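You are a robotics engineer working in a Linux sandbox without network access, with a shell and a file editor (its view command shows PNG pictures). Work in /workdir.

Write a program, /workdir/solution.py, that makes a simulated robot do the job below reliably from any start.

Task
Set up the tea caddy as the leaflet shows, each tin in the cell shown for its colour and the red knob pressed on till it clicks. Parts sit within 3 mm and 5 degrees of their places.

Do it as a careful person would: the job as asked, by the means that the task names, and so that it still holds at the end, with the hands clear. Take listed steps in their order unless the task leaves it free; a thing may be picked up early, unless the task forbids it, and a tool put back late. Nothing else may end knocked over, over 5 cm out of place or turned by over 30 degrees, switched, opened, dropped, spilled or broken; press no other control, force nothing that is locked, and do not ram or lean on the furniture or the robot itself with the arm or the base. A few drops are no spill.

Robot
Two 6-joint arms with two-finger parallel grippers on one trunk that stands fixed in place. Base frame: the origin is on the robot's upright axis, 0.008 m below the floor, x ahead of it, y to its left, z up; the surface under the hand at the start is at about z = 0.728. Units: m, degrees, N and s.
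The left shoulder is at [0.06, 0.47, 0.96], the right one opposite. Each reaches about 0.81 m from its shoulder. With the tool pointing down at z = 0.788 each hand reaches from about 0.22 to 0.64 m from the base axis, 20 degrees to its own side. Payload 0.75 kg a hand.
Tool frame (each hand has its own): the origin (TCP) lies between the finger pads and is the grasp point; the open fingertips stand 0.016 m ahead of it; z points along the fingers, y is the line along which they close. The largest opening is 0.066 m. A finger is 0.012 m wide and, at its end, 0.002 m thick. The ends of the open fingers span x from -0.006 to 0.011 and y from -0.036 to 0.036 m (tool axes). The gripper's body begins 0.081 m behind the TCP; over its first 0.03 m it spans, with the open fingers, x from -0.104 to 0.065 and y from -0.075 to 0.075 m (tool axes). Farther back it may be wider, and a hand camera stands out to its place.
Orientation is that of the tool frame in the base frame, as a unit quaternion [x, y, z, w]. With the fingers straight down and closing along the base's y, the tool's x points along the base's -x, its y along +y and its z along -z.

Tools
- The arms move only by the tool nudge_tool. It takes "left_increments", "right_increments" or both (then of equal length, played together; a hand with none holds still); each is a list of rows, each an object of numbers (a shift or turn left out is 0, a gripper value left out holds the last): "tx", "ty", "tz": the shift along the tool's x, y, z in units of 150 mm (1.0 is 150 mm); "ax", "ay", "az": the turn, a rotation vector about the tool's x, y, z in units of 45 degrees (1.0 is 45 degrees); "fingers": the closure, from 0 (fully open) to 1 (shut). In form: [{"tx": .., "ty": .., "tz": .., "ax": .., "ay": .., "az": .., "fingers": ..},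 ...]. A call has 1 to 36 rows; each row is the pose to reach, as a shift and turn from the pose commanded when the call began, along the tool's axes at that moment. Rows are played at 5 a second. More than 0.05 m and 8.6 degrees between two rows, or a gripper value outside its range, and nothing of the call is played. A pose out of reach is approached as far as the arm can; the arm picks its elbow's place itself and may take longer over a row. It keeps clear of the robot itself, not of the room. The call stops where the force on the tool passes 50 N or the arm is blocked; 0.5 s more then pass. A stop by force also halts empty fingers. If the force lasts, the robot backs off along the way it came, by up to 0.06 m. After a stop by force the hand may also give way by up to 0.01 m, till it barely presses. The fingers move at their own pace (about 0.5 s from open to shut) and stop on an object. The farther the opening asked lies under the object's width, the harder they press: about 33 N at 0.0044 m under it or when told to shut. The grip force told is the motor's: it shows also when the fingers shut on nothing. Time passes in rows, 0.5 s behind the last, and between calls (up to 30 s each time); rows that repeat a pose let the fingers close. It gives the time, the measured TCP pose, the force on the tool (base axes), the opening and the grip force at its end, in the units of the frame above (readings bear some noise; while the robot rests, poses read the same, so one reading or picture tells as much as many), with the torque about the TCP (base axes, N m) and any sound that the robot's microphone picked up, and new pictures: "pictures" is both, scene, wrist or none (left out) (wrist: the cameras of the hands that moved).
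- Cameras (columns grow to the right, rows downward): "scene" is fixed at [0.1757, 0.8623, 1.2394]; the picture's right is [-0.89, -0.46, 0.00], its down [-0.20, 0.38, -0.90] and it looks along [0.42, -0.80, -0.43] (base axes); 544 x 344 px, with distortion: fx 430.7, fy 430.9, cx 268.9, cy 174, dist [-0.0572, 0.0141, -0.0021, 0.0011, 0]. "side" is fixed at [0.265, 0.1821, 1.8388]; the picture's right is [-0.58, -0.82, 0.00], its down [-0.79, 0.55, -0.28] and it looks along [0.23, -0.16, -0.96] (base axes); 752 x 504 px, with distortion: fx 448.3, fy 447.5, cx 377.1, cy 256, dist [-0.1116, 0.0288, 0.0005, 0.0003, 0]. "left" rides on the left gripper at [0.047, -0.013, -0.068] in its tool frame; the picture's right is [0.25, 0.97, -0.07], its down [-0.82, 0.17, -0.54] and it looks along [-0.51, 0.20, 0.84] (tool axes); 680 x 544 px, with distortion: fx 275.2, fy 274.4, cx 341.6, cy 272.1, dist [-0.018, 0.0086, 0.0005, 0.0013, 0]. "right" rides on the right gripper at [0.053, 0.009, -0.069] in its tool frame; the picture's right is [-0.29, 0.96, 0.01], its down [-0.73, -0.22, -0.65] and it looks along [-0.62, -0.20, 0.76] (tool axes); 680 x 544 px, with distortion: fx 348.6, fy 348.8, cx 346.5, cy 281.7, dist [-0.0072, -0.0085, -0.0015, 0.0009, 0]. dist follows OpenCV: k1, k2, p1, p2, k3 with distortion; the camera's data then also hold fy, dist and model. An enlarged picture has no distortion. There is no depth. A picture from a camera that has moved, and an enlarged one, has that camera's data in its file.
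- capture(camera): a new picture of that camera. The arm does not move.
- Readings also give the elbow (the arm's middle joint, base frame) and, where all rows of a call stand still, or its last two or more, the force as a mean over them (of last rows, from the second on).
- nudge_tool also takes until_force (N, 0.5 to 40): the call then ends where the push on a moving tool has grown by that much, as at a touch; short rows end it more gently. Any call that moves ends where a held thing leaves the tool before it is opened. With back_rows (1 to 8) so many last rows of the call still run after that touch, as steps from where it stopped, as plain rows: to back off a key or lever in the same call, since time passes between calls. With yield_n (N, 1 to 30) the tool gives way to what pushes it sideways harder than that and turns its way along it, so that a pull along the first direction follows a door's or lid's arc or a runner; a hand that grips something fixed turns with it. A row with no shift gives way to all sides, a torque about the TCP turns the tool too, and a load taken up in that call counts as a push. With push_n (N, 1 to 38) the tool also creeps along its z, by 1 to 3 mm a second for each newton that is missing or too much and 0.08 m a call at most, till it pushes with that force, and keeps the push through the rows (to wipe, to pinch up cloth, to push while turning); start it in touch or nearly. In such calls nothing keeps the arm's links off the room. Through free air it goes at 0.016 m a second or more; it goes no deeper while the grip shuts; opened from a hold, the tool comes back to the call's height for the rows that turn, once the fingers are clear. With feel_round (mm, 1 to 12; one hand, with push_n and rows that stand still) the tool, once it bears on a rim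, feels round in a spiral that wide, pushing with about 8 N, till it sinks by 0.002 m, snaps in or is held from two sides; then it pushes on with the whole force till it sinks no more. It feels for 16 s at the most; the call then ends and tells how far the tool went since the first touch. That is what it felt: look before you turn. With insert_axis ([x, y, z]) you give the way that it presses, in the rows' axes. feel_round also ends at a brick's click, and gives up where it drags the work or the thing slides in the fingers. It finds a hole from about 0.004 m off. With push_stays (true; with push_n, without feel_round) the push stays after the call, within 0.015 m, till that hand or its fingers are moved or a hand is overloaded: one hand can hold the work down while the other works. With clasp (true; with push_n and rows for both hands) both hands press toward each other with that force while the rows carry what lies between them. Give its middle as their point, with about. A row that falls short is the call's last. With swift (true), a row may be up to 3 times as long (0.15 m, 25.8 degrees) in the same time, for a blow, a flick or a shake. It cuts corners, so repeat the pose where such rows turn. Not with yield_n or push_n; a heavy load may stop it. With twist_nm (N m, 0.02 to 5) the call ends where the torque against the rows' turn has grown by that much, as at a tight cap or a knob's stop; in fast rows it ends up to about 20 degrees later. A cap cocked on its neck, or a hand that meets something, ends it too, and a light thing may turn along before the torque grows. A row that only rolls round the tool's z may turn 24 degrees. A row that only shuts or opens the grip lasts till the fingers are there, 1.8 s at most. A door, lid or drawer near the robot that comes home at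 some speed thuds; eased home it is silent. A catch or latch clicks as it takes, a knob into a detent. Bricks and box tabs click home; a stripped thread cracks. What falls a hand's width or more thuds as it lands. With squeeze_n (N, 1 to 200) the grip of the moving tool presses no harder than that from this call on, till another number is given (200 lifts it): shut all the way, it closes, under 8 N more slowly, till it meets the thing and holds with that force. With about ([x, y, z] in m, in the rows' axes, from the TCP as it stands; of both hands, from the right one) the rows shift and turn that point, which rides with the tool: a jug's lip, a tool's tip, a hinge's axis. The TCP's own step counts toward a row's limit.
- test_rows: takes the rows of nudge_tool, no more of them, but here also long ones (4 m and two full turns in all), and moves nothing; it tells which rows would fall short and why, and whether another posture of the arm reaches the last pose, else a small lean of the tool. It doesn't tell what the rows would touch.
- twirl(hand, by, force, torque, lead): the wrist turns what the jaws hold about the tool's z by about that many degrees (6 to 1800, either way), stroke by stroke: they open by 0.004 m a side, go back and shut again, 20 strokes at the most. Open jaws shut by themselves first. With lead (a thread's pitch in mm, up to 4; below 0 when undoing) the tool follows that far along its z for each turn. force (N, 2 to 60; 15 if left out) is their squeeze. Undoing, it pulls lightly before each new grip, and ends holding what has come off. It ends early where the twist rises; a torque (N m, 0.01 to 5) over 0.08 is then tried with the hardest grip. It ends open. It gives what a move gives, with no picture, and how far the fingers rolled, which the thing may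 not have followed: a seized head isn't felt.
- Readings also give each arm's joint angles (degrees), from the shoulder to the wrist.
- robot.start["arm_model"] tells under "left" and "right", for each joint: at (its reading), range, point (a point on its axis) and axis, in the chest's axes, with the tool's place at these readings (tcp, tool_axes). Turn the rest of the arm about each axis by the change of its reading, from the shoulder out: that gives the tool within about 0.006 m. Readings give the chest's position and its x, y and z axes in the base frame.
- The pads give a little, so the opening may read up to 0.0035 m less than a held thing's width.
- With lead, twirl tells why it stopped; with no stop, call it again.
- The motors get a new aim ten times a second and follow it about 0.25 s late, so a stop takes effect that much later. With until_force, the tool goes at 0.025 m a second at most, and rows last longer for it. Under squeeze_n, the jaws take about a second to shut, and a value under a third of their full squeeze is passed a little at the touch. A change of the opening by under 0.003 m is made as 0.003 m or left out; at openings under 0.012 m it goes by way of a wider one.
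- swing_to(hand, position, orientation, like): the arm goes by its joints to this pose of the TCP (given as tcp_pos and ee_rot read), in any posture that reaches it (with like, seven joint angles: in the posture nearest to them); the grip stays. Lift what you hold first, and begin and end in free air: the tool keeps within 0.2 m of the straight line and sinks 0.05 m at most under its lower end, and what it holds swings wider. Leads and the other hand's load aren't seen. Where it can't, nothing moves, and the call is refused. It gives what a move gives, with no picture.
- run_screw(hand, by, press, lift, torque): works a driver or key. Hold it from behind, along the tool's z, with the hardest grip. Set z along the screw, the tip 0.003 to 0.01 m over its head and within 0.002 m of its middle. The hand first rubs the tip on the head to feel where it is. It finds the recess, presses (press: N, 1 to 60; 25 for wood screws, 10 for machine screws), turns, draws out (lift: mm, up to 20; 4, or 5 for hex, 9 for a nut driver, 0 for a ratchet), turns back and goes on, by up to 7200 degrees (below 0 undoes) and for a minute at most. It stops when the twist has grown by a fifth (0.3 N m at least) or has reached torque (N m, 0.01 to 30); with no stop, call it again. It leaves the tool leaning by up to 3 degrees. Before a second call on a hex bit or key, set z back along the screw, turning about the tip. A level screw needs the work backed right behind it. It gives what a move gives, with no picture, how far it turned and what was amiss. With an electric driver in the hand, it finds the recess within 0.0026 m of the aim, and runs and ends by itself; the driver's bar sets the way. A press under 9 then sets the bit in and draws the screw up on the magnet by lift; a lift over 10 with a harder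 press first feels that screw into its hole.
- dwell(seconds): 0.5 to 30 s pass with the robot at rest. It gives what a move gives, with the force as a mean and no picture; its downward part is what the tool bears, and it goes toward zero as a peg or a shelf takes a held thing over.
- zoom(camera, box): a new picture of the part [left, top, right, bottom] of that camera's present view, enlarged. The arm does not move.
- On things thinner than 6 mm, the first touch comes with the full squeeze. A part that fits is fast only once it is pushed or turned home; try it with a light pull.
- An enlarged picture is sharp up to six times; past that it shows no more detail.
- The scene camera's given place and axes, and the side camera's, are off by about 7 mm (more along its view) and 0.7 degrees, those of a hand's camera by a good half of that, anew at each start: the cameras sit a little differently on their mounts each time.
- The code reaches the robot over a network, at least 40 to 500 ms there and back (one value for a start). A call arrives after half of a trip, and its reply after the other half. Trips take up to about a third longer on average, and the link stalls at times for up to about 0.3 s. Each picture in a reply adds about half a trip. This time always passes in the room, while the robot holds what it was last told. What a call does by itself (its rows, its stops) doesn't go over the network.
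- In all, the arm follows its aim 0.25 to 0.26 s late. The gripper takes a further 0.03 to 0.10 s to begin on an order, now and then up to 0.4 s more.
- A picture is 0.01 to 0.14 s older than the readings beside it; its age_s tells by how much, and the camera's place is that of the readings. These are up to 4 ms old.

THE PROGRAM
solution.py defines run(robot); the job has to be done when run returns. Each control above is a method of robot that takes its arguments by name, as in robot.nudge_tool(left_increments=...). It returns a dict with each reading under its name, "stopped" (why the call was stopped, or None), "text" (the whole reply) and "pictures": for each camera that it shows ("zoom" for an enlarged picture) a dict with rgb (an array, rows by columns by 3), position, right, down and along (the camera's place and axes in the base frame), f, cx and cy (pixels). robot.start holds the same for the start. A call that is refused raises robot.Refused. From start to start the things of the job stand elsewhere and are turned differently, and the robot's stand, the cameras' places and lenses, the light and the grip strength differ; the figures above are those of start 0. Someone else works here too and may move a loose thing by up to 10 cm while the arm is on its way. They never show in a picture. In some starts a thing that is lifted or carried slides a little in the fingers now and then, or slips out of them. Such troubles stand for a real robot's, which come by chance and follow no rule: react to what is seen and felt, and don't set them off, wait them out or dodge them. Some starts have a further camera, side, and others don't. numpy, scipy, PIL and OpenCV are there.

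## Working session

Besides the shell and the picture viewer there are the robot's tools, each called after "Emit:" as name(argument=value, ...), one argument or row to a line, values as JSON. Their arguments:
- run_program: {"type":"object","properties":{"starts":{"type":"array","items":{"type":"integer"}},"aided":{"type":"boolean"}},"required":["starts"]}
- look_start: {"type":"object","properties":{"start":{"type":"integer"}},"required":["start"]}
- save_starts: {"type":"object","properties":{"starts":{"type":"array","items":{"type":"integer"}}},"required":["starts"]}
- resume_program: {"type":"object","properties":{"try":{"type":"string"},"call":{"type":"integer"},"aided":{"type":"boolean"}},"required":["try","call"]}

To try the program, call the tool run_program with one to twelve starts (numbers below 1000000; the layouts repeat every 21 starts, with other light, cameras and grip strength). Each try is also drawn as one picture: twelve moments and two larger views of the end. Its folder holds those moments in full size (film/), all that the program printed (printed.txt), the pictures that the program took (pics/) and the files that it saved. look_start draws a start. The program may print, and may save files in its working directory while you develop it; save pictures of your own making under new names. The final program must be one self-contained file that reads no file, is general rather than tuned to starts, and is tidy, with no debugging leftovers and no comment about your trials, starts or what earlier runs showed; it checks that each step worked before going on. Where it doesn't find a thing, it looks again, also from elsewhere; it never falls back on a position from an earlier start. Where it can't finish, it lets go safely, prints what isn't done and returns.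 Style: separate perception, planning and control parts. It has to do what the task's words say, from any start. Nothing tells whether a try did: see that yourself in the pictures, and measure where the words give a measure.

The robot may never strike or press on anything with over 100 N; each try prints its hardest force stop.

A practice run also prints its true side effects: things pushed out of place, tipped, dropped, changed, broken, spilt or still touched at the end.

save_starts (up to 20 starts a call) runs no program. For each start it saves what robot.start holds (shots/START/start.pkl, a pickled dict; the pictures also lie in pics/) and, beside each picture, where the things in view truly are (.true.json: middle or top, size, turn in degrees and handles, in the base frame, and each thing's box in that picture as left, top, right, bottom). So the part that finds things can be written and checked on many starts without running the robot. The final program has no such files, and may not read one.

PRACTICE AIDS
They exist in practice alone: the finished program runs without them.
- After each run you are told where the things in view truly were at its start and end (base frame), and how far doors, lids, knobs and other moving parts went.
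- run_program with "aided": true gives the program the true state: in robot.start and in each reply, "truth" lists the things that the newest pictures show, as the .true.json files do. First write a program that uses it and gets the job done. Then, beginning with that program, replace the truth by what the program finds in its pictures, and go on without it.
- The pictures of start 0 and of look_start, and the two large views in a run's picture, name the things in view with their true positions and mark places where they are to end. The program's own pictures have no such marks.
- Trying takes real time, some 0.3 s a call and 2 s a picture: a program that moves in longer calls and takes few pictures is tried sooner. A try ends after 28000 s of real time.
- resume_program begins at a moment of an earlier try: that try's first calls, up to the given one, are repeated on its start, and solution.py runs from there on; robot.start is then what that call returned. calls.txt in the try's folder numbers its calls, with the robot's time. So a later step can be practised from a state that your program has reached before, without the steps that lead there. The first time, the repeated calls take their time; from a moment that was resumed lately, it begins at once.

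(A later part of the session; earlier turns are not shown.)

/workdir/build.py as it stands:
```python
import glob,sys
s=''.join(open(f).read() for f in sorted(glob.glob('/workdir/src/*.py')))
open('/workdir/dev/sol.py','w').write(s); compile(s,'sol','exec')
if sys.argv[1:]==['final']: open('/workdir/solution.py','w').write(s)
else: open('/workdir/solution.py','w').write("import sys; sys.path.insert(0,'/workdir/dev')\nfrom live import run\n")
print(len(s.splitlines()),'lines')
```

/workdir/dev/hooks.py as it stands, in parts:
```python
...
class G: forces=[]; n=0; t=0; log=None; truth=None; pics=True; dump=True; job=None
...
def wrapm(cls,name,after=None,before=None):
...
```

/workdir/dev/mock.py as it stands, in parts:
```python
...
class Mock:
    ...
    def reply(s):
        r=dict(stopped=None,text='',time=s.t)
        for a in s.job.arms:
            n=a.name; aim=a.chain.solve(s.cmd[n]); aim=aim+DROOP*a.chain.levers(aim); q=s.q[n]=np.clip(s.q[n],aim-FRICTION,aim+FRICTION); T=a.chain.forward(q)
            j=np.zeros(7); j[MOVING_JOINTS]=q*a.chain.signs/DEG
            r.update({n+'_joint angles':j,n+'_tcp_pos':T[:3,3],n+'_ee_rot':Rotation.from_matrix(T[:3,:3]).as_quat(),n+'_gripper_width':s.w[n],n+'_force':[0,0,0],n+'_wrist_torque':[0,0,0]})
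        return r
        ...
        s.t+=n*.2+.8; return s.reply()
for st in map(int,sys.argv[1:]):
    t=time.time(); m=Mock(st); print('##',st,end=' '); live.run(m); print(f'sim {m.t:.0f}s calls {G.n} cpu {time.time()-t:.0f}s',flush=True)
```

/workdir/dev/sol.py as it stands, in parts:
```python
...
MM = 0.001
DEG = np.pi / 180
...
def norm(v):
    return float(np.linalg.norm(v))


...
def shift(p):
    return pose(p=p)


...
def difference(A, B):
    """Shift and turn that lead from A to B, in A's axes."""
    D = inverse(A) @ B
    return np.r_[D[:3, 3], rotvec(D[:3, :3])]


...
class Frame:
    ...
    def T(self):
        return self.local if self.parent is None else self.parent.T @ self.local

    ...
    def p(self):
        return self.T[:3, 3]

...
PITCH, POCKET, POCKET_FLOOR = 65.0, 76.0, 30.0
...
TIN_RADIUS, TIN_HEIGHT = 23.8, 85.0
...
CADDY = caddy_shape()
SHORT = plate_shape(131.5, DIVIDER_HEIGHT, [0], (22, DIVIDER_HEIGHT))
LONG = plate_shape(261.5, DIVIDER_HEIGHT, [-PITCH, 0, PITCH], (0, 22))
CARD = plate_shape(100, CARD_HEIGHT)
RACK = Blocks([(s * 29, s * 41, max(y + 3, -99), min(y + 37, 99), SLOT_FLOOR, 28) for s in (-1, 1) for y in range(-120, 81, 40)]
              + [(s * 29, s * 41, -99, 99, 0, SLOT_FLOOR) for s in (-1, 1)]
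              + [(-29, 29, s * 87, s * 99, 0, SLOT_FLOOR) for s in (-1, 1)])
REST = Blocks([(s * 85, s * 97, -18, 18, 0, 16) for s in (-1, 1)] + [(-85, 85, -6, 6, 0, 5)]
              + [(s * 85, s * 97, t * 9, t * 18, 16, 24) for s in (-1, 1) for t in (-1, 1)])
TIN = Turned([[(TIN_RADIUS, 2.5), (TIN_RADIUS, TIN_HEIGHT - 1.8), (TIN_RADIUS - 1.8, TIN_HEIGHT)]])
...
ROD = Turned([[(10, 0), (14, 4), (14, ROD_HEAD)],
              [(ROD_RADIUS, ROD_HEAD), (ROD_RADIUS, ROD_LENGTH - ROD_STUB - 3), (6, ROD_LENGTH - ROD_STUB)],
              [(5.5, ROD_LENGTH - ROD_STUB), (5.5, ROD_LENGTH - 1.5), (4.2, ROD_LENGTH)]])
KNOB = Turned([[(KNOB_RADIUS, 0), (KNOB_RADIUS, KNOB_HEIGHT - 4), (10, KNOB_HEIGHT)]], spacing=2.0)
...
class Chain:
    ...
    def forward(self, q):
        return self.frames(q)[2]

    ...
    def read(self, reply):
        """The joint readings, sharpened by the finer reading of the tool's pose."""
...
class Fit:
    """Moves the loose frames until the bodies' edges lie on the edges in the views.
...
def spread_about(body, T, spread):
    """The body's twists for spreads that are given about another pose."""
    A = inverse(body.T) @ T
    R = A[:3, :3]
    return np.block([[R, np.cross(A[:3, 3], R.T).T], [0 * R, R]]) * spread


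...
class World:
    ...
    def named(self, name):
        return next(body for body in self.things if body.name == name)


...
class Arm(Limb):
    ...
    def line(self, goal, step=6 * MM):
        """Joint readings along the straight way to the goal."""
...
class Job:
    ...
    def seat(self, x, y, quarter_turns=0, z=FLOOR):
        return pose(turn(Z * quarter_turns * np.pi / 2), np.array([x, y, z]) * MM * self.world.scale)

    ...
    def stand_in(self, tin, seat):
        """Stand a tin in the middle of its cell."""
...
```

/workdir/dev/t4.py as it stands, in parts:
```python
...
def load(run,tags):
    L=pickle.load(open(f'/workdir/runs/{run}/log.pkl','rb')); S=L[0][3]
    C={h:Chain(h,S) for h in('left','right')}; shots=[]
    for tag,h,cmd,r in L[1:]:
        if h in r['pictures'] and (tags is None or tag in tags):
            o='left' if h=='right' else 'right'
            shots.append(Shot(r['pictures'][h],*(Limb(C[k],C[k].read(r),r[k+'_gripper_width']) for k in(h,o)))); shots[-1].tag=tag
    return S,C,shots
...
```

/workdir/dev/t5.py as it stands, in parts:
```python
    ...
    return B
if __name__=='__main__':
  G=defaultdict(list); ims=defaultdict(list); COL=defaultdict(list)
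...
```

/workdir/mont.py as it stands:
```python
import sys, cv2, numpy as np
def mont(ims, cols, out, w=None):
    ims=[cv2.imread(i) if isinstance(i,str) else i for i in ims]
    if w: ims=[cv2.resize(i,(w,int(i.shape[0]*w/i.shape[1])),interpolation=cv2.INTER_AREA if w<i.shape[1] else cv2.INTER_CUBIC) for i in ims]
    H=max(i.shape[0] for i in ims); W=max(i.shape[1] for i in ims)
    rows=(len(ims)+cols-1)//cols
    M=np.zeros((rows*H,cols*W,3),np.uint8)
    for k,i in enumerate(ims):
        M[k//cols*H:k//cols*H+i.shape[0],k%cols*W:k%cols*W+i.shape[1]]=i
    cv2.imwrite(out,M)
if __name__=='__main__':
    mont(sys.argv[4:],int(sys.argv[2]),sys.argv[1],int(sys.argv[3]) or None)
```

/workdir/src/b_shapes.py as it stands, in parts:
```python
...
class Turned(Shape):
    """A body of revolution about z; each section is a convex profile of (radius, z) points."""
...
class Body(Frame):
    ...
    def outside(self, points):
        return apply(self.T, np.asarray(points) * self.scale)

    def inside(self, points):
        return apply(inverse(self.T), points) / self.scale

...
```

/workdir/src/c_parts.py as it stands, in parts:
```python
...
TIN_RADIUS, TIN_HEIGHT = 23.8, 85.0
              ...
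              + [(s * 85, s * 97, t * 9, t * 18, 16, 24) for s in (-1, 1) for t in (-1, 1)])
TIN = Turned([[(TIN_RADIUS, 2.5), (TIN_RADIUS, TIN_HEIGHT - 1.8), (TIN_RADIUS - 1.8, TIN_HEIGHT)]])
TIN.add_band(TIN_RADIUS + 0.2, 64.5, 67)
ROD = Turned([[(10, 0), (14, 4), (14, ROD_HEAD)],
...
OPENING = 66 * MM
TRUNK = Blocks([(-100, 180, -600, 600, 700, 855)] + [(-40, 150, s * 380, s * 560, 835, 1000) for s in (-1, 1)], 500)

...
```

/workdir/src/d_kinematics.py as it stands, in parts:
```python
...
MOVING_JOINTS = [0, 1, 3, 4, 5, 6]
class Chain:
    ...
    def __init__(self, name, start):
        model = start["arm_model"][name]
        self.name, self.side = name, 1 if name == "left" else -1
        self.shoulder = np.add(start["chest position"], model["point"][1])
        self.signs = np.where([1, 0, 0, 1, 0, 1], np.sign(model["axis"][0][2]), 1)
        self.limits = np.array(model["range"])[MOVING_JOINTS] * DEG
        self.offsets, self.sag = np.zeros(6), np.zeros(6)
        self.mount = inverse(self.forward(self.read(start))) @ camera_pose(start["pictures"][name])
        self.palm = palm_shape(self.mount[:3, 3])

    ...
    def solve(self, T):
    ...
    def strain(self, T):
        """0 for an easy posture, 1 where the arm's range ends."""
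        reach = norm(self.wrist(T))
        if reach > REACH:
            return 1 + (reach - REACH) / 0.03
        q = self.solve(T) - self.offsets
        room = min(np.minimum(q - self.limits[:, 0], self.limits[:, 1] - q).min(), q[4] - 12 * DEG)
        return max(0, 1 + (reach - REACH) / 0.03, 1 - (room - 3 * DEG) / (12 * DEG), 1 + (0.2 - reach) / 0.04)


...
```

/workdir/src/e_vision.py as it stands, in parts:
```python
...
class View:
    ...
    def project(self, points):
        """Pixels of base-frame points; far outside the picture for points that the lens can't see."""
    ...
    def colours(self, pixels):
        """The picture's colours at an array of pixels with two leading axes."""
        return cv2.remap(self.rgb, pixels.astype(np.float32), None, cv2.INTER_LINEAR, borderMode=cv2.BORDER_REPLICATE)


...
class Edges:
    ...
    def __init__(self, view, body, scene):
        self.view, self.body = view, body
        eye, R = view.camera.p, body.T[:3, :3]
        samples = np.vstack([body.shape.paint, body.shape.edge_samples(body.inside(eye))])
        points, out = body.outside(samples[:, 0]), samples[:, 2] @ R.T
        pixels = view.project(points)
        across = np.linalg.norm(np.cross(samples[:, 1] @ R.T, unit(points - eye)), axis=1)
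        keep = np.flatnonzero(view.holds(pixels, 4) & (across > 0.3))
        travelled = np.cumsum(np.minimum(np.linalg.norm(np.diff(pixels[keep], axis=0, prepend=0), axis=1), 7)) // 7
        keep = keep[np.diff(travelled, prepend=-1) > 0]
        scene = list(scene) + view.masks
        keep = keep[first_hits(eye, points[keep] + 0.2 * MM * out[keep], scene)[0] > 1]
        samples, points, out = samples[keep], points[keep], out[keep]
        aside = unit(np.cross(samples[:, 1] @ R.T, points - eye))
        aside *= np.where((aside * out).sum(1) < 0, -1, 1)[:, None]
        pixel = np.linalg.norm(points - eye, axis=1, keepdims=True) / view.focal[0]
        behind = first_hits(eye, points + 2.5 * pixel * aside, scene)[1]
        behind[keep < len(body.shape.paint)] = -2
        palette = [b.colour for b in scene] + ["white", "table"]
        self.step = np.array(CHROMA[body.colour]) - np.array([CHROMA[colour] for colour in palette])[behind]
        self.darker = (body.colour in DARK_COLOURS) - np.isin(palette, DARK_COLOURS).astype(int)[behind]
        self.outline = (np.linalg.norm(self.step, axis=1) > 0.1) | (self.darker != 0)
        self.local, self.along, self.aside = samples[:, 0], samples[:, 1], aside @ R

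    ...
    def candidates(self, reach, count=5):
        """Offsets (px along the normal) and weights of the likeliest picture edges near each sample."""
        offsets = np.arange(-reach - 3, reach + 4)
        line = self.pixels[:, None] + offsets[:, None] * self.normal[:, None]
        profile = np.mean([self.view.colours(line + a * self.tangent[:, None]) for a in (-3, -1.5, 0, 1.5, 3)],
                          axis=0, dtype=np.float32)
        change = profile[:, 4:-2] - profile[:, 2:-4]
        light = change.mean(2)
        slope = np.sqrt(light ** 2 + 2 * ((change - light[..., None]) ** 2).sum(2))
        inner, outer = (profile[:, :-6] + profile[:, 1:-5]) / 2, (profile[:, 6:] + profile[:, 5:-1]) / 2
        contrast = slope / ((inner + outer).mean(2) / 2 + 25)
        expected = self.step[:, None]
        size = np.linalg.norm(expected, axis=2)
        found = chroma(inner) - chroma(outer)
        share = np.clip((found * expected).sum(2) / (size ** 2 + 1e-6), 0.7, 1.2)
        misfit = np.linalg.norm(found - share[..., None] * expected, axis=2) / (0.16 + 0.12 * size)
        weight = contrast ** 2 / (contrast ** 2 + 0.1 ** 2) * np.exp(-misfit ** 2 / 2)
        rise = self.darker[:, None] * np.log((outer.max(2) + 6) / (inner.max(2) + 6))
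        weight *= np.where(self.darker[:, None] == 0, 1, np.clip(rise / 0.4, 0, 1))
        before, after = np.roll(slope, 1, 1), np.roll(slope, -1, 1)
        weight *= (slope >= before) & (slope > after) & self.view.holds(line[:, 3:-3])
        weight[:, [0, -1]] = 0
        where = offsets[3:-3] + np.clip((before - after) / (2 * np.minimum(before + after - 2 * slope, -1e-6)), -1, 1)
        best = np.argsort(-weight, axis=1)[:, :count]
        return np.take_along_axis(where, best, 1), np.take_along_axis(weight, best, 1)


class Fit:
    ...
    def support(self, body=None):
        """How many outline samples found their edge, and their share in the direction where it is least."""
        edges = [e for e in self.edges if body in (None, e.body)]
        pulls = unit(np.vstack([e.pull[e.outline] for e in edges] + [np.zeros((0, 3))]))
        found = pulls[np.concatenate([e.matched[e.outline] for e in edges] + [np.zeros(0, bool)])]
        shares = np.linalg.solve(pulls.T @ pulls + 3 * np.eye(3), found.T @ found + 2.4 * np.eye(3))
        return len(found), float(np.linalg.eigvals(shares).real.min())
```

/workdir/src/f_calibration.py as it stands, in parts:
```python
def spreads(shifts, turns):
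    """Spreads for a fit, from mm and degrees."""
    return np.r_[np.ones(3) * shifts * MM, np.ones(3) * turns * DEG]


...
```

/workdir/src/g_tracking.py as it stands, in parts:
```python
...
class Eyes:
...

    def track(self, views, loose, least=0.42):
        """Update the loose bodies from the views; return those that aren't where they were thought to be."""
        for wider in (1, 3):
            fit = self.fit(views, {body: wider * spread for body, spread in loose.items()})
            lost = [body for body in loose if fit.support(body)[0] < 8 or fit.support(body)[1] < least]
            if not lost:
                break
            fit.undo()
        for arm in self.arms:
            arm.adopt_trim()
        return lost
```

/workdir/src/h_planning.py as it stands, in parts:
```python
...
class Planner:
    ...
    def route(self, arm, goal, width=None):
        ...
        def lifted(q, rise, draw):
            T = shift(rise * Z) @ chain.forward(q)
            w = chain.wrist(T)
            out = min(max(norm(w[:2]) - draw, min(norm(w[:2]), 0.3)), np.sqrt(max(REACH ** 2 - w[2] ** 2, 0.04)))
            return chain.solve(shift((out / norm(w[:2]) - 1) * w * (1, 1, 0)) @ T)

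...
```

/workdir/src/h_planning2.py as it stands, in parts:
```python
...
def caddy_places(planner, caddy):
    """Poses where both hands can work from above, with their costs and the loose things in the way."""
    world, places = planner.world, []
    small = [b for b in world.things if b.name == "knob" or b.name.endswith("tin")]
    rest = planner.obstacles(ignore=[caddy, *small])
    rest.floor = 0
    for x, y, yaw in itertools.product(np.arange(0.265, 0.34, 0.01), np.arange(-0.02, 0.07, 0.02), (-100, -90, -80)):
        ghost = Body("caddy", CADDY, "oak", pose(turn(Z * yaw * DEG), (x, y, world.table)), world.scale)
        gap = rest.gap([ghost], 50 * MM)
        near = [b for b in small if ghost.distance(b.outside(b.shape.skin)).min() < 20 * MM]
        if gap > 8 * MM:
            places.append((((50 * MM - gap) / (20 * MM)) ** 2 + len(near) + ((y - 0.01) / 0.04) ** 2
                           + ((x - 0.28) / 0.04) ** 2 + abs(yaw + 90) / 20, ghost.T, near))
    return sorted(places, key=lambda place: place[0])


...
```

Emit:
resume_program(
  try="runs/020_start7",
  call=355,
  aided=true,
)

```text
start 7: the program ran to its end; ended at 503 s after 18 calls; force stops 0; side effects: tea tin7 is still touched; picture: runs/022_start7/film.png
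truly, at the start (base frame, m): tea caddy middle [0.582, 0.062, 0.786], turned -76.0 degrees; short divider middle [0.405, 0.376, 0.741], turned -101.0 degrees; short divider middle [0.441, 0.369, 0.741], turned -101.0 degrees; short divider middle [0.477, 0.358, 0.741], turned -102.0 degrees; long divider middle [0.514, 0.354, 0.741], turned -101.0 degrees; tea menu card middle [0.55, 0.347, 0.774], turned -101.0 degrees; assam tea tin middle [0.546, -0.196, 0.752], turned -123.0 degrees; green tea tin middle [0.58, -0.391, 0.752], turned -59.0 degrees; chamomile tea tin middle [0.682, -0.277, 0.752], turned -85.0 degrees; mint tea tin middle [0.638, -0.408, 0.752], turned -60.0 degrees; rooibos tea tin middle [0.585, -0.303, 0.752], turned -97.0 degrees; berry tea tin middle [0.365, -0.263, 0.752], turned -41.0 degrees; jasmine tea tin middle [0.633, -0.198, 0.752], turned -125.0 degrees; chai tea tin middle [0.493, -0.287, 0.752], turned -93.0 degrees; caddy handle middle [0.405, 0.023, 0.735], turned 176.0 degrees; handle knob middle [0.428, -0.155, 0.723], turned -73.0 degrees
truly, at the end (base frame, m): tea caddy middle [0.278, 0.035, 0.786], turned -90.0 degrees; short divider middle [0.272, -0.026, 0.741], turned 0.0 degrees; short divider middle [0.272, 0.034, 0.741], turned 0.0 degrees; short divider middle [0.272, 0.095, 0.741], turned -180.0 degrees; long divider middle [0.272, 0.034, 0.741], turned -90.0 degrees; tea menu card middle [0.344, 0.034, 0.794], turned -90.0 degrees; assam tea tin middle [0.546, -0.196, 0.752], turned -123.0 degrees; green tea tin middle [0.58, -0.391, 0.752], turned -59.0 degrees; chamomile tea tin middle [0.682, -0.277, 0.752], turned -85.0 degrees; mint tea tin middle [0.638, -0.408, 0.752], turned -60.0 degrees; rooibos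 tea tin middle [0.301, 0.125, 0.76], turned -97.0 degrees; berry tea tin middle [0.303, 0.063, 0.76], turned -16.0 degrees; jasmine tea tin middle [0.303, 0.005, 0.76], turned -102.0 degrees; chai tea tin middle [0.301, -0.058, 0.764], turned 147.0 degrees; caddy handle middle [0.405, 0.023, 0.735], turned 176.0 degrees; handle knob middle [0.428, -0.155, 0.723], turned -73.0 degrees
FAIL ['stand_in:1598', 'align:1521'] Trouble('lost sight of the black tin')
```

```bash
cd /workdir; grep fit runs/022_start7/log.txt | cut -c1-150; ls runs/022_start7/*.jpg; python3 mont.py v/a.jpg 1 1500 $(ls runs/022_start7/fit*.jpg | tail -2)
```

```text
357 479s   fit confirm | black tin 94 0.71 [3.2 -0.2 1.2 -0.1 -0.0 0.0] | hand  [0.4 0.0 1.2 -0.1 0.1 -0.0]
360 483s   fit confirm | black tin 100 0.56 [0.1 0.0 -0.0 0.0 -0.0 -0.0] | hand  [0.1 -0.0 -0.2 0.0 0.1 -0.0]
367 495s   fit align | black tin 195 0.53 [-3.4 0.5 -3.2 0.4 2.9 -0.0] | caddy 292 0.67 [-0.5 0.4 -0.0 -0.0 0.0 -0.0] | hand  [-1.1 -0.4 -0.2 -0.3 -0.
373 502s   fit align | black tin 123 0.34 [-1.1 -0.4 -0.3 -0.4 1.2 -0.0] | caddy 258 0.66 [-0.0 0.3 -0.0 -0.0 -0.0 0.0] | hand  [0.1 -0.5 -0.2 -0.0 0.
373 502s   fit align | black tin 127 0.36 [-1.3 -0.4 -0.2 -0.4 1.4 -0.0] | caddy 268 0.69 [-0.1 0.3 -0.1 -0.0 -0.0 0.0] | hand  [0.0 -0.5 -0.2 -0.0 0.
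runs/022_start7/fit_0357.jpg
runs/022_start7/fit_0360.jpg
runs/022_start7/fit_0367.jpg
runs/022_start7/fit_0373.jpg
```

View /workdir/v/a.jpg

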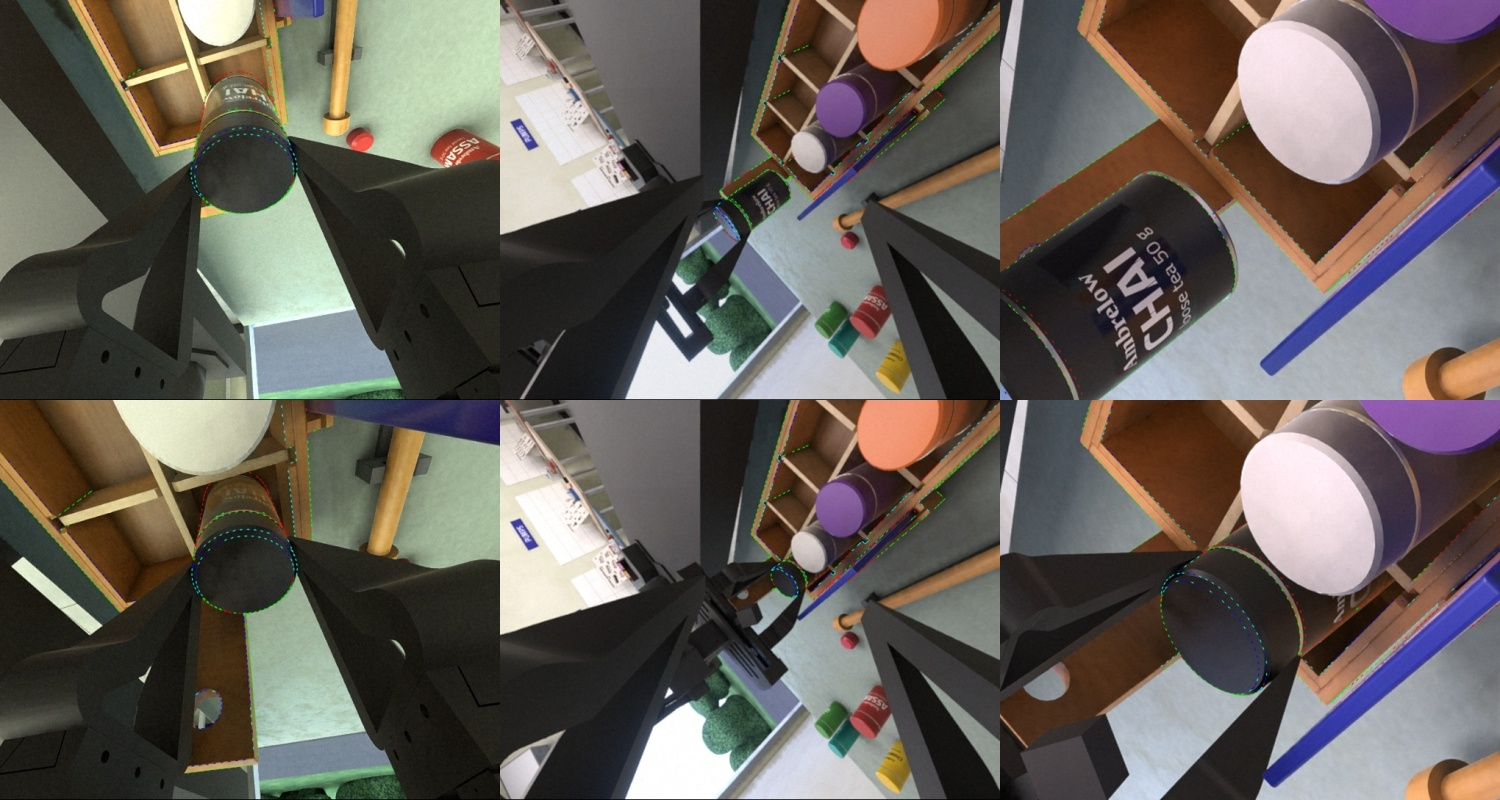

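```bash
cd /workdir && python3 - <<'E'
from dev.ed import *
sub('src/c_parts.py','(-100, 180, -600, 600, 700, 855)','(-100, 175, -600, 600, 700, 845)')
sub('src/g_tracking.py','least=0.42','least=0.25')
sub('src/h_planning2.py','((y - 0.01) / 0.04)','((y - 0.02) / 0.04)')
sub('src/h_planning2.py','((x - 0.28) / 0.04)','((x - 0.29) / 0.04)')
E
python3 build.py; rm -rf runs/00[1-7]* runs/009* runs/01[0-7]*; cd dev; python3 mock.py 7 | tail -c 200
```

```text
1672 lines
.0 -0.0 -0.0]; white 194 [0.0 -0.0 -0.0]; black 217 [0.0 -0.0 -0.0]; red t 234 [0.0 0.0 -0.0]; green 253 [0.0 0.0 -0.0]; yello 273 [0.0 0.0 -0.0]; teal  299 [0.0 0.0 -0.0]; sim 795s calls 394 cpu 13s
```

Emit:
resume_program(
  try="runs/020_start7",
  call=355,
  aided=true,
)

```text
start 7: the program ran to its end; ended at 560 s after 57 calls; force stops 0; side effects: tea tin0 is still touched; picture: runs/023_start7/film.png
truly, at the start (base frame, m): tea caddy middle [0.582, 0.062, 0.786], turned -76.0 degrees; short divider middle [0.405, 0.376, 0.741], turned -101.0 degrees; short divider middle [0.441, 0.369, 0.741], turned -101.0 degrees; short divider middle [0.477, 0.358, 0.741], turned -102.0 degrees; long divider middle [0.514, 0.354, 0.741], turned -101.0 degrees; tea menu card middle [0.55, 0.347, 0.774], turned -101.0 degrees; assam tea tin middle [0.546, -0.196, 0.752], turned -123.0 degrees; green tea tin middle [0.58, -0.391, 0.752], turned -59.0 degrees; chamomile tea tin middle [0.682, -0.277, 0.752], turned -85.0 degrees; mint tea tin middle [0.638, -0.408, 0.752], turned -60.0 degrees; rooibos tea tin middle [0.585, -0.303, 0.752], turned -97.0 degrees; berry tea tin middle [0.365, -0.263, 0.752], turned -41.0 degrees; jasmine tea tin middle [0.633, -0.198, 0.752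], turned -125.0 degrees; chai tea tin middle [0.493, -0.287, 0.752], turned -93.0 degrees; caddy handle middle [0.405, 0.023, 0.735], turned 176.0 degrees; handle knob middle [0.428, -0.155, 0.723], turned -73.0 degrees
truly, at the end (base frame, m): tea caddy middle [0.278, 0.035, 0.786], turned -90.0 degrees; short divider middle [0.272, -0.026, 0.741], turned 0.0 degrees; short divider middle [0.272, 0.034, 0.741], turned 0.0 degrees; short divider middle [0.272, 0.095, 0.741], turned -180.0 degrees; long divider middle [0.272, 0.034, 0.741], turned -90.0 degrees; tea menu card middle [0.344, 0.034, 0.794], turned -90.0 degrees; assam tea tin middle [0.239, 0.125, 0.856], turned -14.0 degrees; green tea tin middle [0.58, -0.391, 0.752], turned -59.0 degrees; chamomile tea tin middle [0.682, -0.277, 0.752], turned -85.0 degrees; mint tea tin middle [0.638, -0.408, 0.752], turned -60.0 degrees; rooibos tea tin middle [0.301, 0.125, 0.76], turned -97.0 degrees; berry tea tin middle [0.303, 0.063, 0.76], turned -16.0 degrees; jasmine tea tin middle [0.303, 0.005, 0.76], turned -102.0 degrees; chai tea tin middle [0.304, -0.06, 0.76], turned 149.0 degrees; caddy handle middle [0.405, 0.023, 0.735], turned 176.0 degrees; handle knob middle [0.428, -0.155, 0.723], turned -73.0 degrees
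! the black tin stands off the middle of its cell
black 400 [4.4 1.6 1.0]; FAIL ['stand_in:1590', 'bring_over:1529', 'watch:1374', 'travel:1360', 'follow:1283', 'play:1279'] Stopped('a pose was out of reach')
```

```bash
cd /workdir; grep -v '^ ' runs/023_start7/log.txt | tail -32 | cut -c1-170; cat runs/023_start7/log.txt | grep fit | cut -c1-170;  python3 mont.py v/a.jpg 1 1500 $(ls runs/023_start7/fit*.jpg | tail -4 | head -2); ls runs/023_start7/film
```

```text
388 519s    . feed r 2 [305.5 -53.2 797.9] over [-1.9 -2.7 -5.5] w 42.9 F [0.0 -0.9 3.1]
388 519s   feed 4 [1.4 1.6 2.9]
389 520s    . settle r 2 [305.0 -53.7 800.9] over [-0.2 -0.1 6.3] w 42.9 F [1.6 4.1 -2.4]
390 521s    . settle r 2 [304.8 -55.3 799.5] over [-2.3 -2.6 -6.5] w 42.9 F [0.1 1.9 0.5]
390 521s   settle 2 [0.6 -0.7 0.0] [-0.2 0.1 -0.1]
391 522s    . feed r 2 [305.0 -55.1 797.7] over [-0.8 1.2 -6.6] w 42.9 F [-3.4 -5.1 5.8]
392 523s    . feed r 2 [305.0 -53.8 797.8] over [-5.5 -2.1 -10.1] w 42.9 F [0.1 -1.5 4.9]
393 524s    . feed r 2 [305.1 -53.7 797.8] over [-1.5 -2.1 -4.1] w 42.9 F [0.7 1.7 2.3]
393 524s   feed 3 [0.6 1.0 2.8]
393 524s LET_GO right caddy
394 525s    . ease r 2 [305.0 -54.8 797.9] over [-0.0 1.5 1.0] w 42.9 F [0.1 -1.0 -1.7]
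395 526s    . grip r 2 [305.6 -53.3 797.7] over [-0.6 -0.0 1.2] w 51.9 F [1.0 2.2 0.4]
397 529s    . lift r 7 [305.2 -54.4 842.2] over [1.9 4.2 10.2] w 51.9 F [-0.6 -0.5 -2.1]
400 529s   fit leave_seated | black tin 148 0.45 [4.4 1.6 1.0 -0.0 0.2 0.0] | caddy 357 0.71 [0.5 0.2 0.0 0.0 0.0 -0.1] | hand  [1.1 0.6 -0.1 0.1 -0.2 0.2] | hand  [-0.9 
401 531s CHECKPOINT 11
401 531s STAND_IN red tin
403 541s    . travel r 42 [544.3 -191.3 833.0] over [-2.2 -3.0 -9.6] w 66.0 F [0.2 1.3 1.1]
404 541s   fit confirm | red tin 50 0.42 [0.0 -3.2 1.2 0.0 -0.0 0.0] | hand  [-0.3 0.4 1.2 -0.0 0.0 -0.0]
405 542s    . settle r 2 [545.3 -189.2 832.3] over [1.3 -0.7 -4.5] w 66.0 F [-6.0 -4.2 0.5]
405 542s   settle 1 [-0.7 -0.6 -0.5] [-0.2 0.0 0.2]
406 545s    . settle r 9 [546.3 -188.3 787.9] over [-2.6 -4.2 -8.9] w 66.0 F [0.0 0.6 1.3]
406 545s   settle 1 [0.4 0.3 0.1] [-0.2 -0.0 -0.0]
407 545s   fit confirm | red tin 67 0.46 [-0.2 -0.1 0.0 0.0 -0.0 0.0] | hand  [-0.2 0.1 0.1 -0.0 0.0 0.0]
407 545s   settle 0 [0.0 0.6 -0.1] [-0.2 -0.0 -0.0]
407 545s TAKE right red tin
408 546s    . grip r 2 [545.7 -188.7 786.1] over [-2.1 -3.8 -7.3] w 42.9 F [4.3 2.9 6.5]
409 548s    . lift r 7 [544.5 -188.3 827.5] over [4.9 -0.4 15.2] w 42.9 F [-0.6 -0.3 -2.8]
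410 555s    . travel r 30 [236.3 121.2 892.1] over [-1.0 -0.2 -9.0] w 42.9 F [0.6 0.8 0.8]
410 555s WATCH left
412 560s Traceback (most recent call last):
sol.Stopped: a pose was out of reach

357 479s   fit confirm | black tin 89 0.67 [3.2 -0.2 1.3 -0.0 -0.0 -0.0] | hand  [0.4 0.0 1.3 -0.0 0.1 -0.0]
360 483s   fit confirm | black tin 98 0.57 [0.0 0.1 -0.0 0.0 -0.0 0.0] | hand  [0.0 -0.1 -0.3 0.0 0.0 -0.0]
367 495s   fit align | black tin 181 0.54 [-2.6 0.2 -0.1 0.2 2.9 0.0] | caddy 306 0.67 [-0.5 0.5 -0.0 -0.0 0.0 -0.0] | hand  [-0.9 -0.3 -0.3 -0.3 -0.4 0.2] | hand  [0.5 -
373 502s   fit align | black tin 112 0.36 [-1.2 -1.2 -0.0 -1.1 1.0 -0.0] | caddy 253 0.66 [-0.0 0.1 -0.0 -0.0 -0.0 0.0] | hand  [-0.1 -0.5 -0.2 -0.0 0.2 -0.0] | hand  [0.
400 529s   fit leave_seated | black tin 148 0.45 [4.4 1.6 1.0 -0.0 0.2 0.0] | caddy 357 0.71 [0.5 0.2 0.0 0.0 0.0 -0.1] | hand  [1.1 0.6 -0.1 0.1 -0.2 0.2] | hand  [-0.9 
404 541s   fit confirm | red tin 50 0.42 [0.0 -3.2 1.2 0.0 -0.0 0.0] | hand  [-0.3 0.4 1.2 -0.0 0.0 -0.0]
407 545s   fit confirm | red tin 67 0.46 [-0.2 -0.1 0.0 0.0 -0.0 0.0] | hand  [-0.2 0.1 0.1 -0.0 0.0 0.0]
00_472s.png
01_472s.png
02_499s.png
03_499s.png
04_499s.png
05_526s.png
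06_526s.png
07_555s.png
08_555s.png
09_555s.png
10_560s.png
11_560s.png
```

View /workdir/runs/023_start7/film.png

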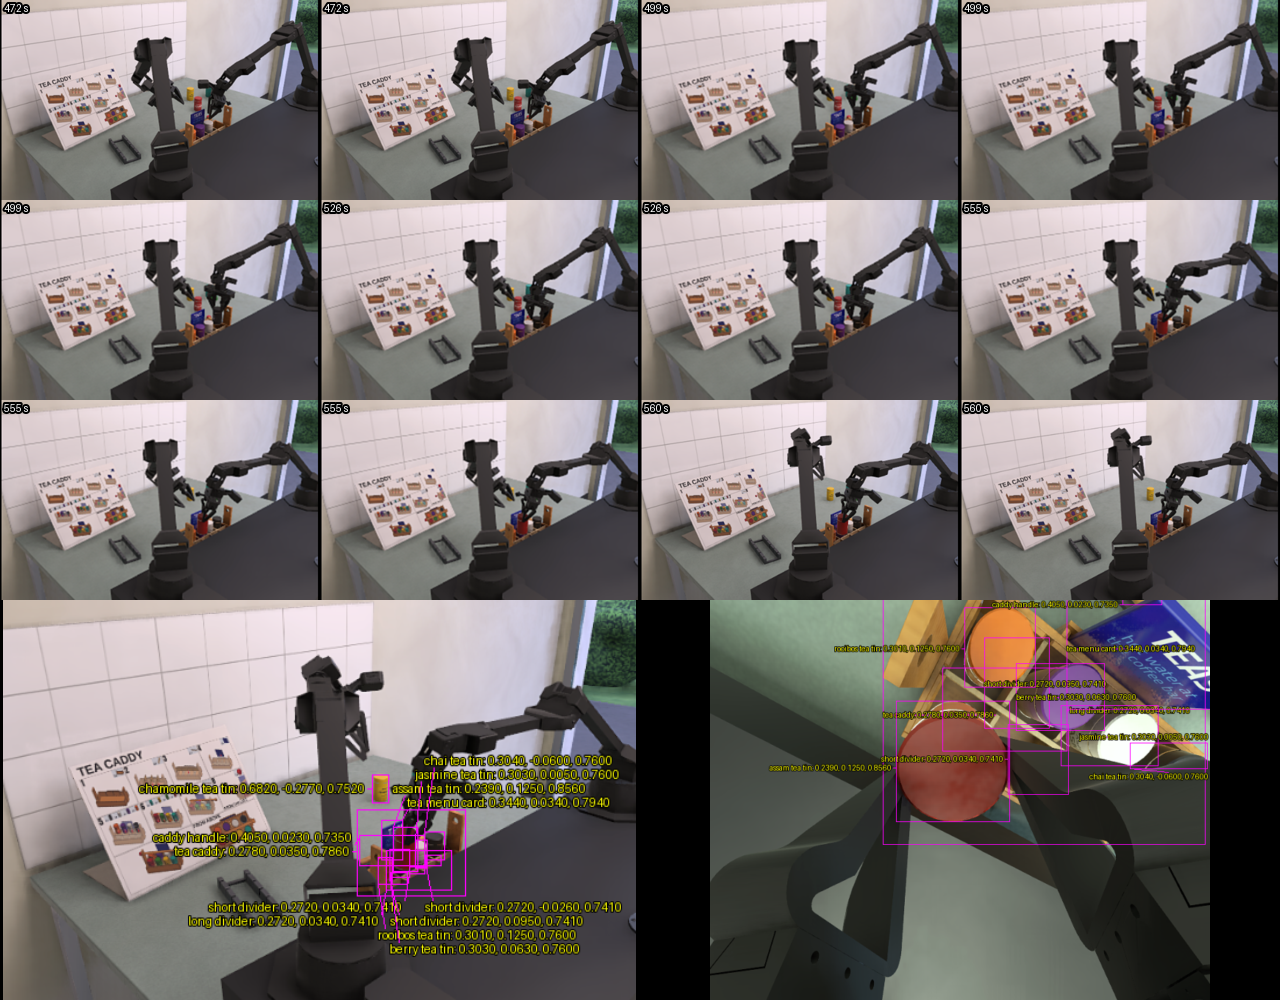

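View /workdir/v/a.jpg

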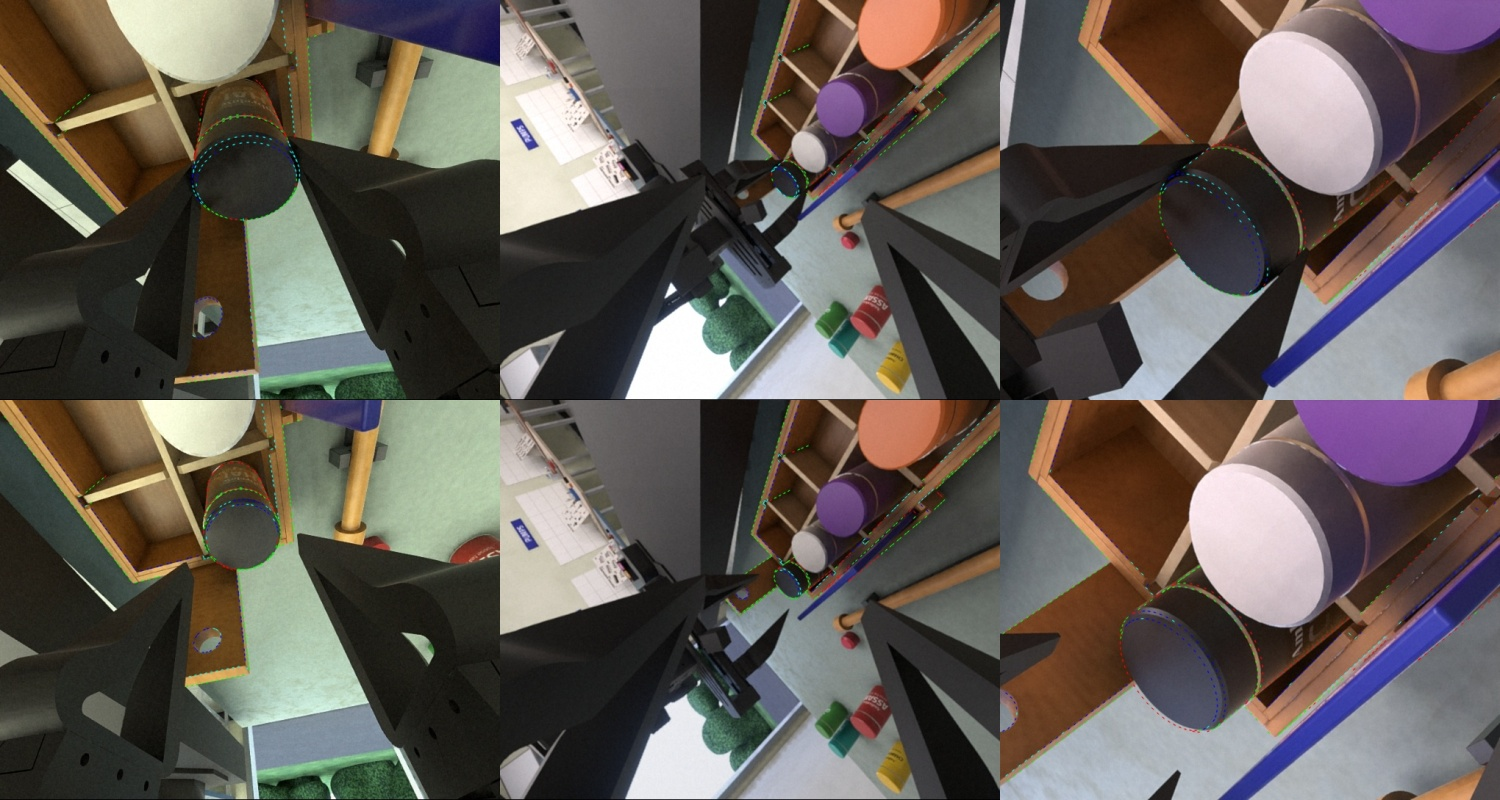

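```bash
cd /workdir/dev && cat > t11.py <<'E'
from hooks import *
G.log=open('/dev/null','w'); G.pics=G.dump=False
def load(f):
    views,bodies,world=pickle.load(open(f,'rb')); reshape(world); return views,bodies,world
def reshape(world):
    for b in world.things: b.shape={'caddy':CADDY,'knob':KNOB,'rod':ROD,'card':CARD,'short divider':SHORT,'long divider':LONG,'rack':RACK,'rest':REST}.get(b.name,TIN)
if __name__=='__main__':
  ims=[]
  for f in['022_start7/dump_0357','022_start7/dump_0360','022_start7/dump_0367','023_start7/dump_0404','023_start7/dump_0407','023_start7/dump_0400']:
    views,bodies,world=load(f'/workdir/runs/{f}.pkl'); t=bodies[0] if '400' not in f else world.named('white tin')
    t.shape=Turned([[(TIN_RADIUS, 2.5), (TIN_RADIUS, 84.4), (TIN_RADIUS - 1.6, 86)]])
    fit=Fit([(x,t) for x in views],world.things,{t:spread_about(t,t.T@shift(.06*Z),spreads((2,2,2),(.5,.5,0)))},(1,.5,.2,.1,.05)); print(f,fit.support(t),(t.p[2]-world.table)/MM,np.arccos(t.T[2,2])/DEG)
    x=views[-1]; e=t.inside(x.camera.p); a=np.arctan2(e[1],e[0])+np.linspace(-1,1,200)
    zs=np.arange(90,-5,-.125); P=np.stack([np.c_[23.8*np.cos(a),23.8*np.sin(a),0*a+z] for z in zs])*MM
    im=x.colours(x.project(t.outside(P)))[...,::-1].copy()
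    for z in range(0,91,5): cv2.line(im,(0,(90-z)*8),(20,(90-z)*8),(0,255,0)); cv2.putText(im,str(z),(22,(90-z)*8+4),0,.4,(0,255,0))
    ims.append(im)
  mont(ims,6,'/workdir/v/a.jpg')
E
python3 t11.py; python3 - <<'E'
import sys; sys.argv=['x','7']
src=open('mock.py').read(); exec(src[:src.index('for st in map')])
from t11 import reshape
job,step,n=pickle.load(open(glob.glob('/workdir/runs/023_start7/ck_*')[0],'rb')); reshape(job.world)
offline=lambda st:job
m=Mock(7); job.rig.robot=m; job.rig.reply['text']=''
print(job.left.chain.limits.T/DEG, job.left.chain.offsets/DEG)
def bf(rig,paths,*a,**k):
    if job.left in paths:
        for q in [job.left.q]+paths[job.left][::3]+paths[job.left][-1:]: print(q/DEG,job.left.chain.forward(q)[:3,3]/MM)
wrapm(Rig,'follow',None,bf)
job.stand_in(job.tins['red'],job.seat(-1.5*PITCH,-.5*PITCH))
E
grep -E '^41[01]' ../runs/023_start7/log.txt
```

```text
022_start7/dump_0357 (69, 0.779656903502812) -0.9480063428338736 0.17473140269498083
022_start7/dump_0360 (92, 0.7482485635736618) -1.3609502734204248 0.07496997868659945
022_start7/dump_0367 (143, 0.41902772508101455) 100.47154234610123 1.755331942091587
023_start7/dump_0404 (52, 0.6290504942686685) -0.14650698621343494 0.09953803224108566
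023_start7/dump_0407 (62, 0.6693446944792559) -1.1358106939174384 0.10303475617016697
023_start7/dump_0400 (100, 0.5435200692243772) 4.695699029692024 1.2353409743942456
410 555s    . travel r 30 [236.3 121.2 892.1] over [-1.0 -0.2 -9.0] w 42.9 F [0.6 0.8 0.8]
410 555s WATCH leftTraceback (most recent call last):
  File "<stdin>", line 2, in <module>
  File "<string>", line 3, in <module>
ModuleNotFoundError: No module named 'live'
```

View /workdir/v/a.jpg

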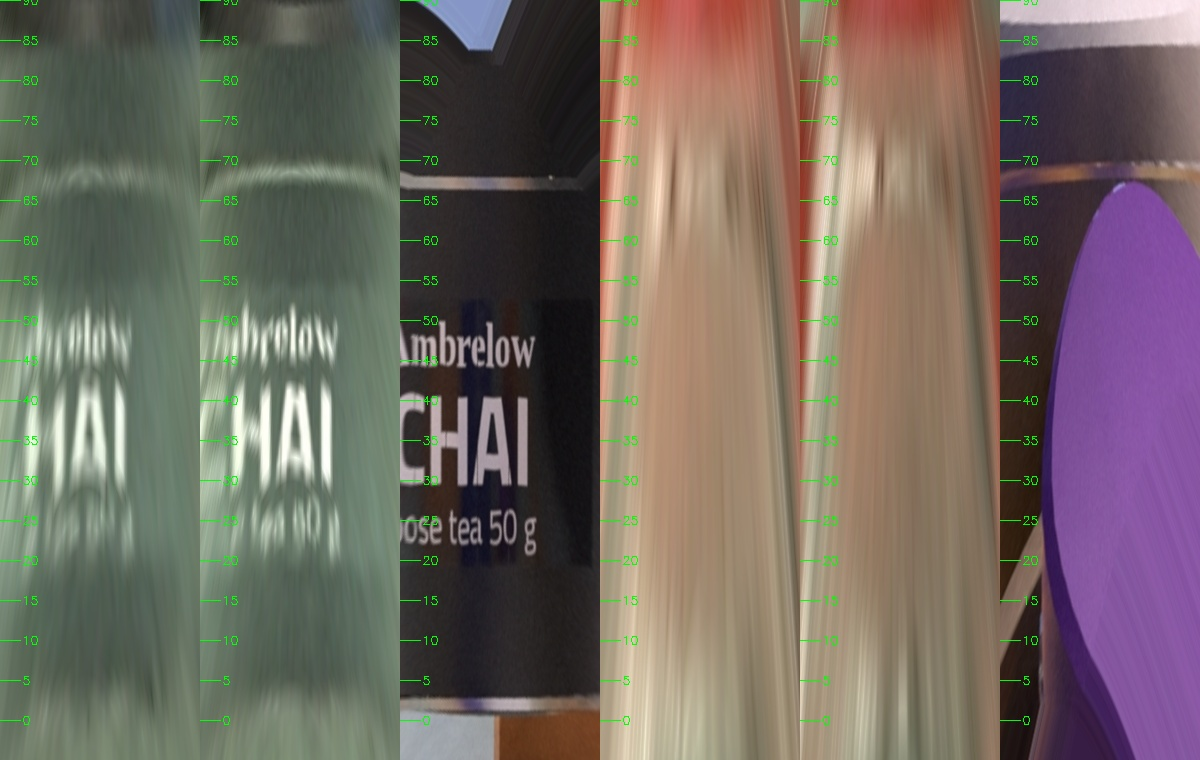

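```bash
cd /workdir && python3 - <<'E'
from dev.ed import *
sub('src/c_parts.py','(TIN_RADIUS, TIN_HEIGHT - 1.8), (TIN_RADIUS - 1.8, TIN_HEIGHT)]])','(TIN_RADIUS, TIN_HEIGHT - 1.5), (TIN_RADIUS - 1.5, TIN_HEIGHT)]])')
sub('src/c_parts.py','64.5, 67)','65.7, 67.5)')
sub('src/e_vision.py','''        self.local, self.along''','''        self.glossy = body.shape is TIN   # its side mirrors the surroundings, so only its lid counts as outline
        if self.glossy:
            self.outline &= samples[:, 0, 2] > (TIN_HEIGHT - 2) * MM
        self.local, self.along''')
cut('src/e_vision.py','        weight = contrast ** 2','        before, after =','''        rise = self.darker[:, None] * np.log((outer.max(2) + 6) / (inner.max(2) + 6))
        likeness = np.exp(-misfit ** 2 / 2) * np.where(self.darker[:, None] == 0, 1, np.clip(rise / 0.4, 0, 1))
        weight = contrast ** 2 / (contrast ** 2 + 0.1 ** 2) * np.maximum(likeness, 0.15 * self.glossy)
''')
E
python3 build.py; cd dev; cat > t12.py <<'E'
from t11 import *
for f in sorted(sum([glob.glob(f'/workdir/runs/{r}/dump*') for r in sys.argv[1:]],[])):
    views,bodies,world=load(f); t=bodies[0]; s=t.local.copy()
    fit=Fit([(x,b) for x in views for b in bodies],world.things+[world.trunk],{t:spread_about(t,t.T@shift(.06*Z),spreads((2,2,2),(.5,.5,0))),**{x.camera.parent:spreads(1,.3) for x in views}},(1,.5,.2,.06))
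    print(f[-24:],t.name,*['%d %.2f'%fit.support(b) for b in bodies],v(difference(s,t.local)/U),v(world.named('caddy').inside(t.p)/MM))
E
python3 t12.py 022_start7 023_start7
cat > t13.py <<'E'
import sys; run=sys.argv[1]; sys.argv=['x','7']
src=open('/workdir/dev/mock.py').read(); exec(src[:src.index('for st in map')])
from t11 import reshape
job,step,n=pickle.load(open(glob.glob(f'/workdir/runs/{run}')[0],'rb')); reshape(job.world)
offline=lambda st:job
m=Mock(7); job.rig.robot=m; job.rig.reply['text']=''
print(job.left.chain.limits.T/DEG, job.left.chain.offsets/DEG)
def bf(rig,paths,*a,**k):
    if job.left in paths:
        for q in [job.left.q]+paths[job.left][::3]+paths[job.left][-1:]: print(q/DEG,job.left.chain.forward(q)[:3,3]/MM)
wrapm(Rig,'follow',None,bf)
job.stand_in(job.tins['red'],job.seat(-1.5*PITCH,-.5*PITCH))
E
python3 t13.py '023_start7/ck_*'
```

```text
1675 lines
022_start7/dump_0357.pkl black tin 50 0.76 [-0.1 0.0 -0.0 -0.0 0.1 0.0] [348.3 238.8 0.4]
022_start7/dump_0360.pkl black tin 63 0.85 [0.1 0.0 -0.4 0.0 0.0 -0.0] [348.1 239.1 -0.0]
022_start7/dump_0367.pkl black tin 45 0.75 296 0.68 [0.4 0.1 0.1 -0.1 -0.9 -0.0] [92.6 30.5 109.5]
022_start7/dump_0373.pkl black tin 72 0.79 265 0.68 [0.2 0.0 -0.3 0.0 -0.2 0.0] [96.5 30.9 13.2]
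023_start7/dump_0357.pkl black tin 50 0.76 [-0.0 0.0 -0.0 -0.0 0.0 0.0] [348.2 238.8 0.4]
023_start7/dump_0360.pkl black tin 60 0.85 [0.1 -0.0 -0.4 -0.0 0.1 -0.0] [348.1 239.0 -0.0]
023_start7/dump_0367.pkl black tin 41 0.86 307 0.68 [0.3 0.0 -0.2 0.0 -0.4 0.0] [93.7 31.2 113.2]
023_start7/dump_0373.pkl black tin 59 0.82 251 0.65 [0.2 0.2 -0.3 0.1 -0.1 0.0] [96.5 30.9 13.7]
023_start7/dump_0400.pkl black tin 94 0.78 356 0.72 [0.1 0.4 -0.7 0.3 -0.6 0.0] [102.4 34.7 8.1]
023_start7/dump_0404.pkl red tin 51 0.65 [-0.2 0.0 0.5 0.0 0.1 0.0] [249.9 295.6 0.7]
023_start7/dump_0407.pkl red tin 60 0.73 [-0.1 0.0 -0.2 0.0 0.1 -0.0] [249.9 295.8 -0.1]
[[-175. -104.    2. -175. -105. -175.]
 [ 175.   70.  178.  175.  126.  175.]] [-1.1  0.3 -0.4  3.   0.1 -0.1]
[-31.6  29.3  88.7 -51.9  79.7  55.2] [352.3 108.8 927.7]
[-31.6  27.3  86.7 -51.5  82.3  52. ] [352.9 108.2 953.8]
[-31.6  22.8  78.4 -50.9  90.3  42. ] [ 353.7  107.5 1031.9]
[-32.5  25.5  68.  -47.7 100.9  46.2] [ 350.2  112.9 1057.6]
[-33.9  31.3  57.2 -43.  112.6  57.7] [ 349.6  123.7 1056.5]
[-35.3  37.2  46.4 -38.3 124.3  69.2] [ 351.4  138.3 1055.8]
[-36.7  43.   35.5 -33.6 136.1  80.7] [ 354.2  154.9 1056.8]
[-37.2  45.1  41.2 -28.1 131.6  90.5] [ 360.3  154.1 1009.1]
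[-37.2  46.4  52.5 -23.4 120.3  97.8] [361.8 155.2 936.4]
[-37.2  48.7  56.9 -22.  114.2 100.8] [361.1 156.2 892.2]
```

```bash
cd /workdir && python3 - <<'E'
from dev.ed import *
sub('src/h_planning.py','''            return chain.solve(shift((out / norm(w[:2]) - 1) * w * (1, 1, 0)) @ T)''','''            q = chain.solve(shift((out / norm(w[:2]) - 1) * w * (1, 1, 0)) @ T)
            return np.clip(q, chain.limits[:, 0] + 4 * DEG, chain.limits[:, 1] - 4 * DEG)''')
sub('src/d_kinematics.py','''[MOVING_JOINTS] * DEG
        self.offsets''','''[MOVING_JOINTS] * DEG
        self.limits[4, 0] = 12 * DEG   # a straight wrist would make the forearm spin
        self.offsets''')
sub('src/d_kinematics.py','min(np.minimum(q - self.limits[:, 0], self.limits[:, 1] - q).min(), q[4] - 12 * DEG)','np.minimum(q - self.limits[:, 0], self.limits[:, 1] - q).min()')
sub('src/g_tracking.py','least=0.25','least=0.4')
E
python3 build.py; head -2 runs/023_start7/calls.txt; tail -2 runs/023_start7/calls.txt; ls runs/023_start7/ck*
```

```text
1677 lines
1 0.8 s swing_to
2 1.7 s swing_to
411 559.4 s nudge_tool
412 560.2 s swing_to
runs/023_start7/ck_531.1_401.pkl
```

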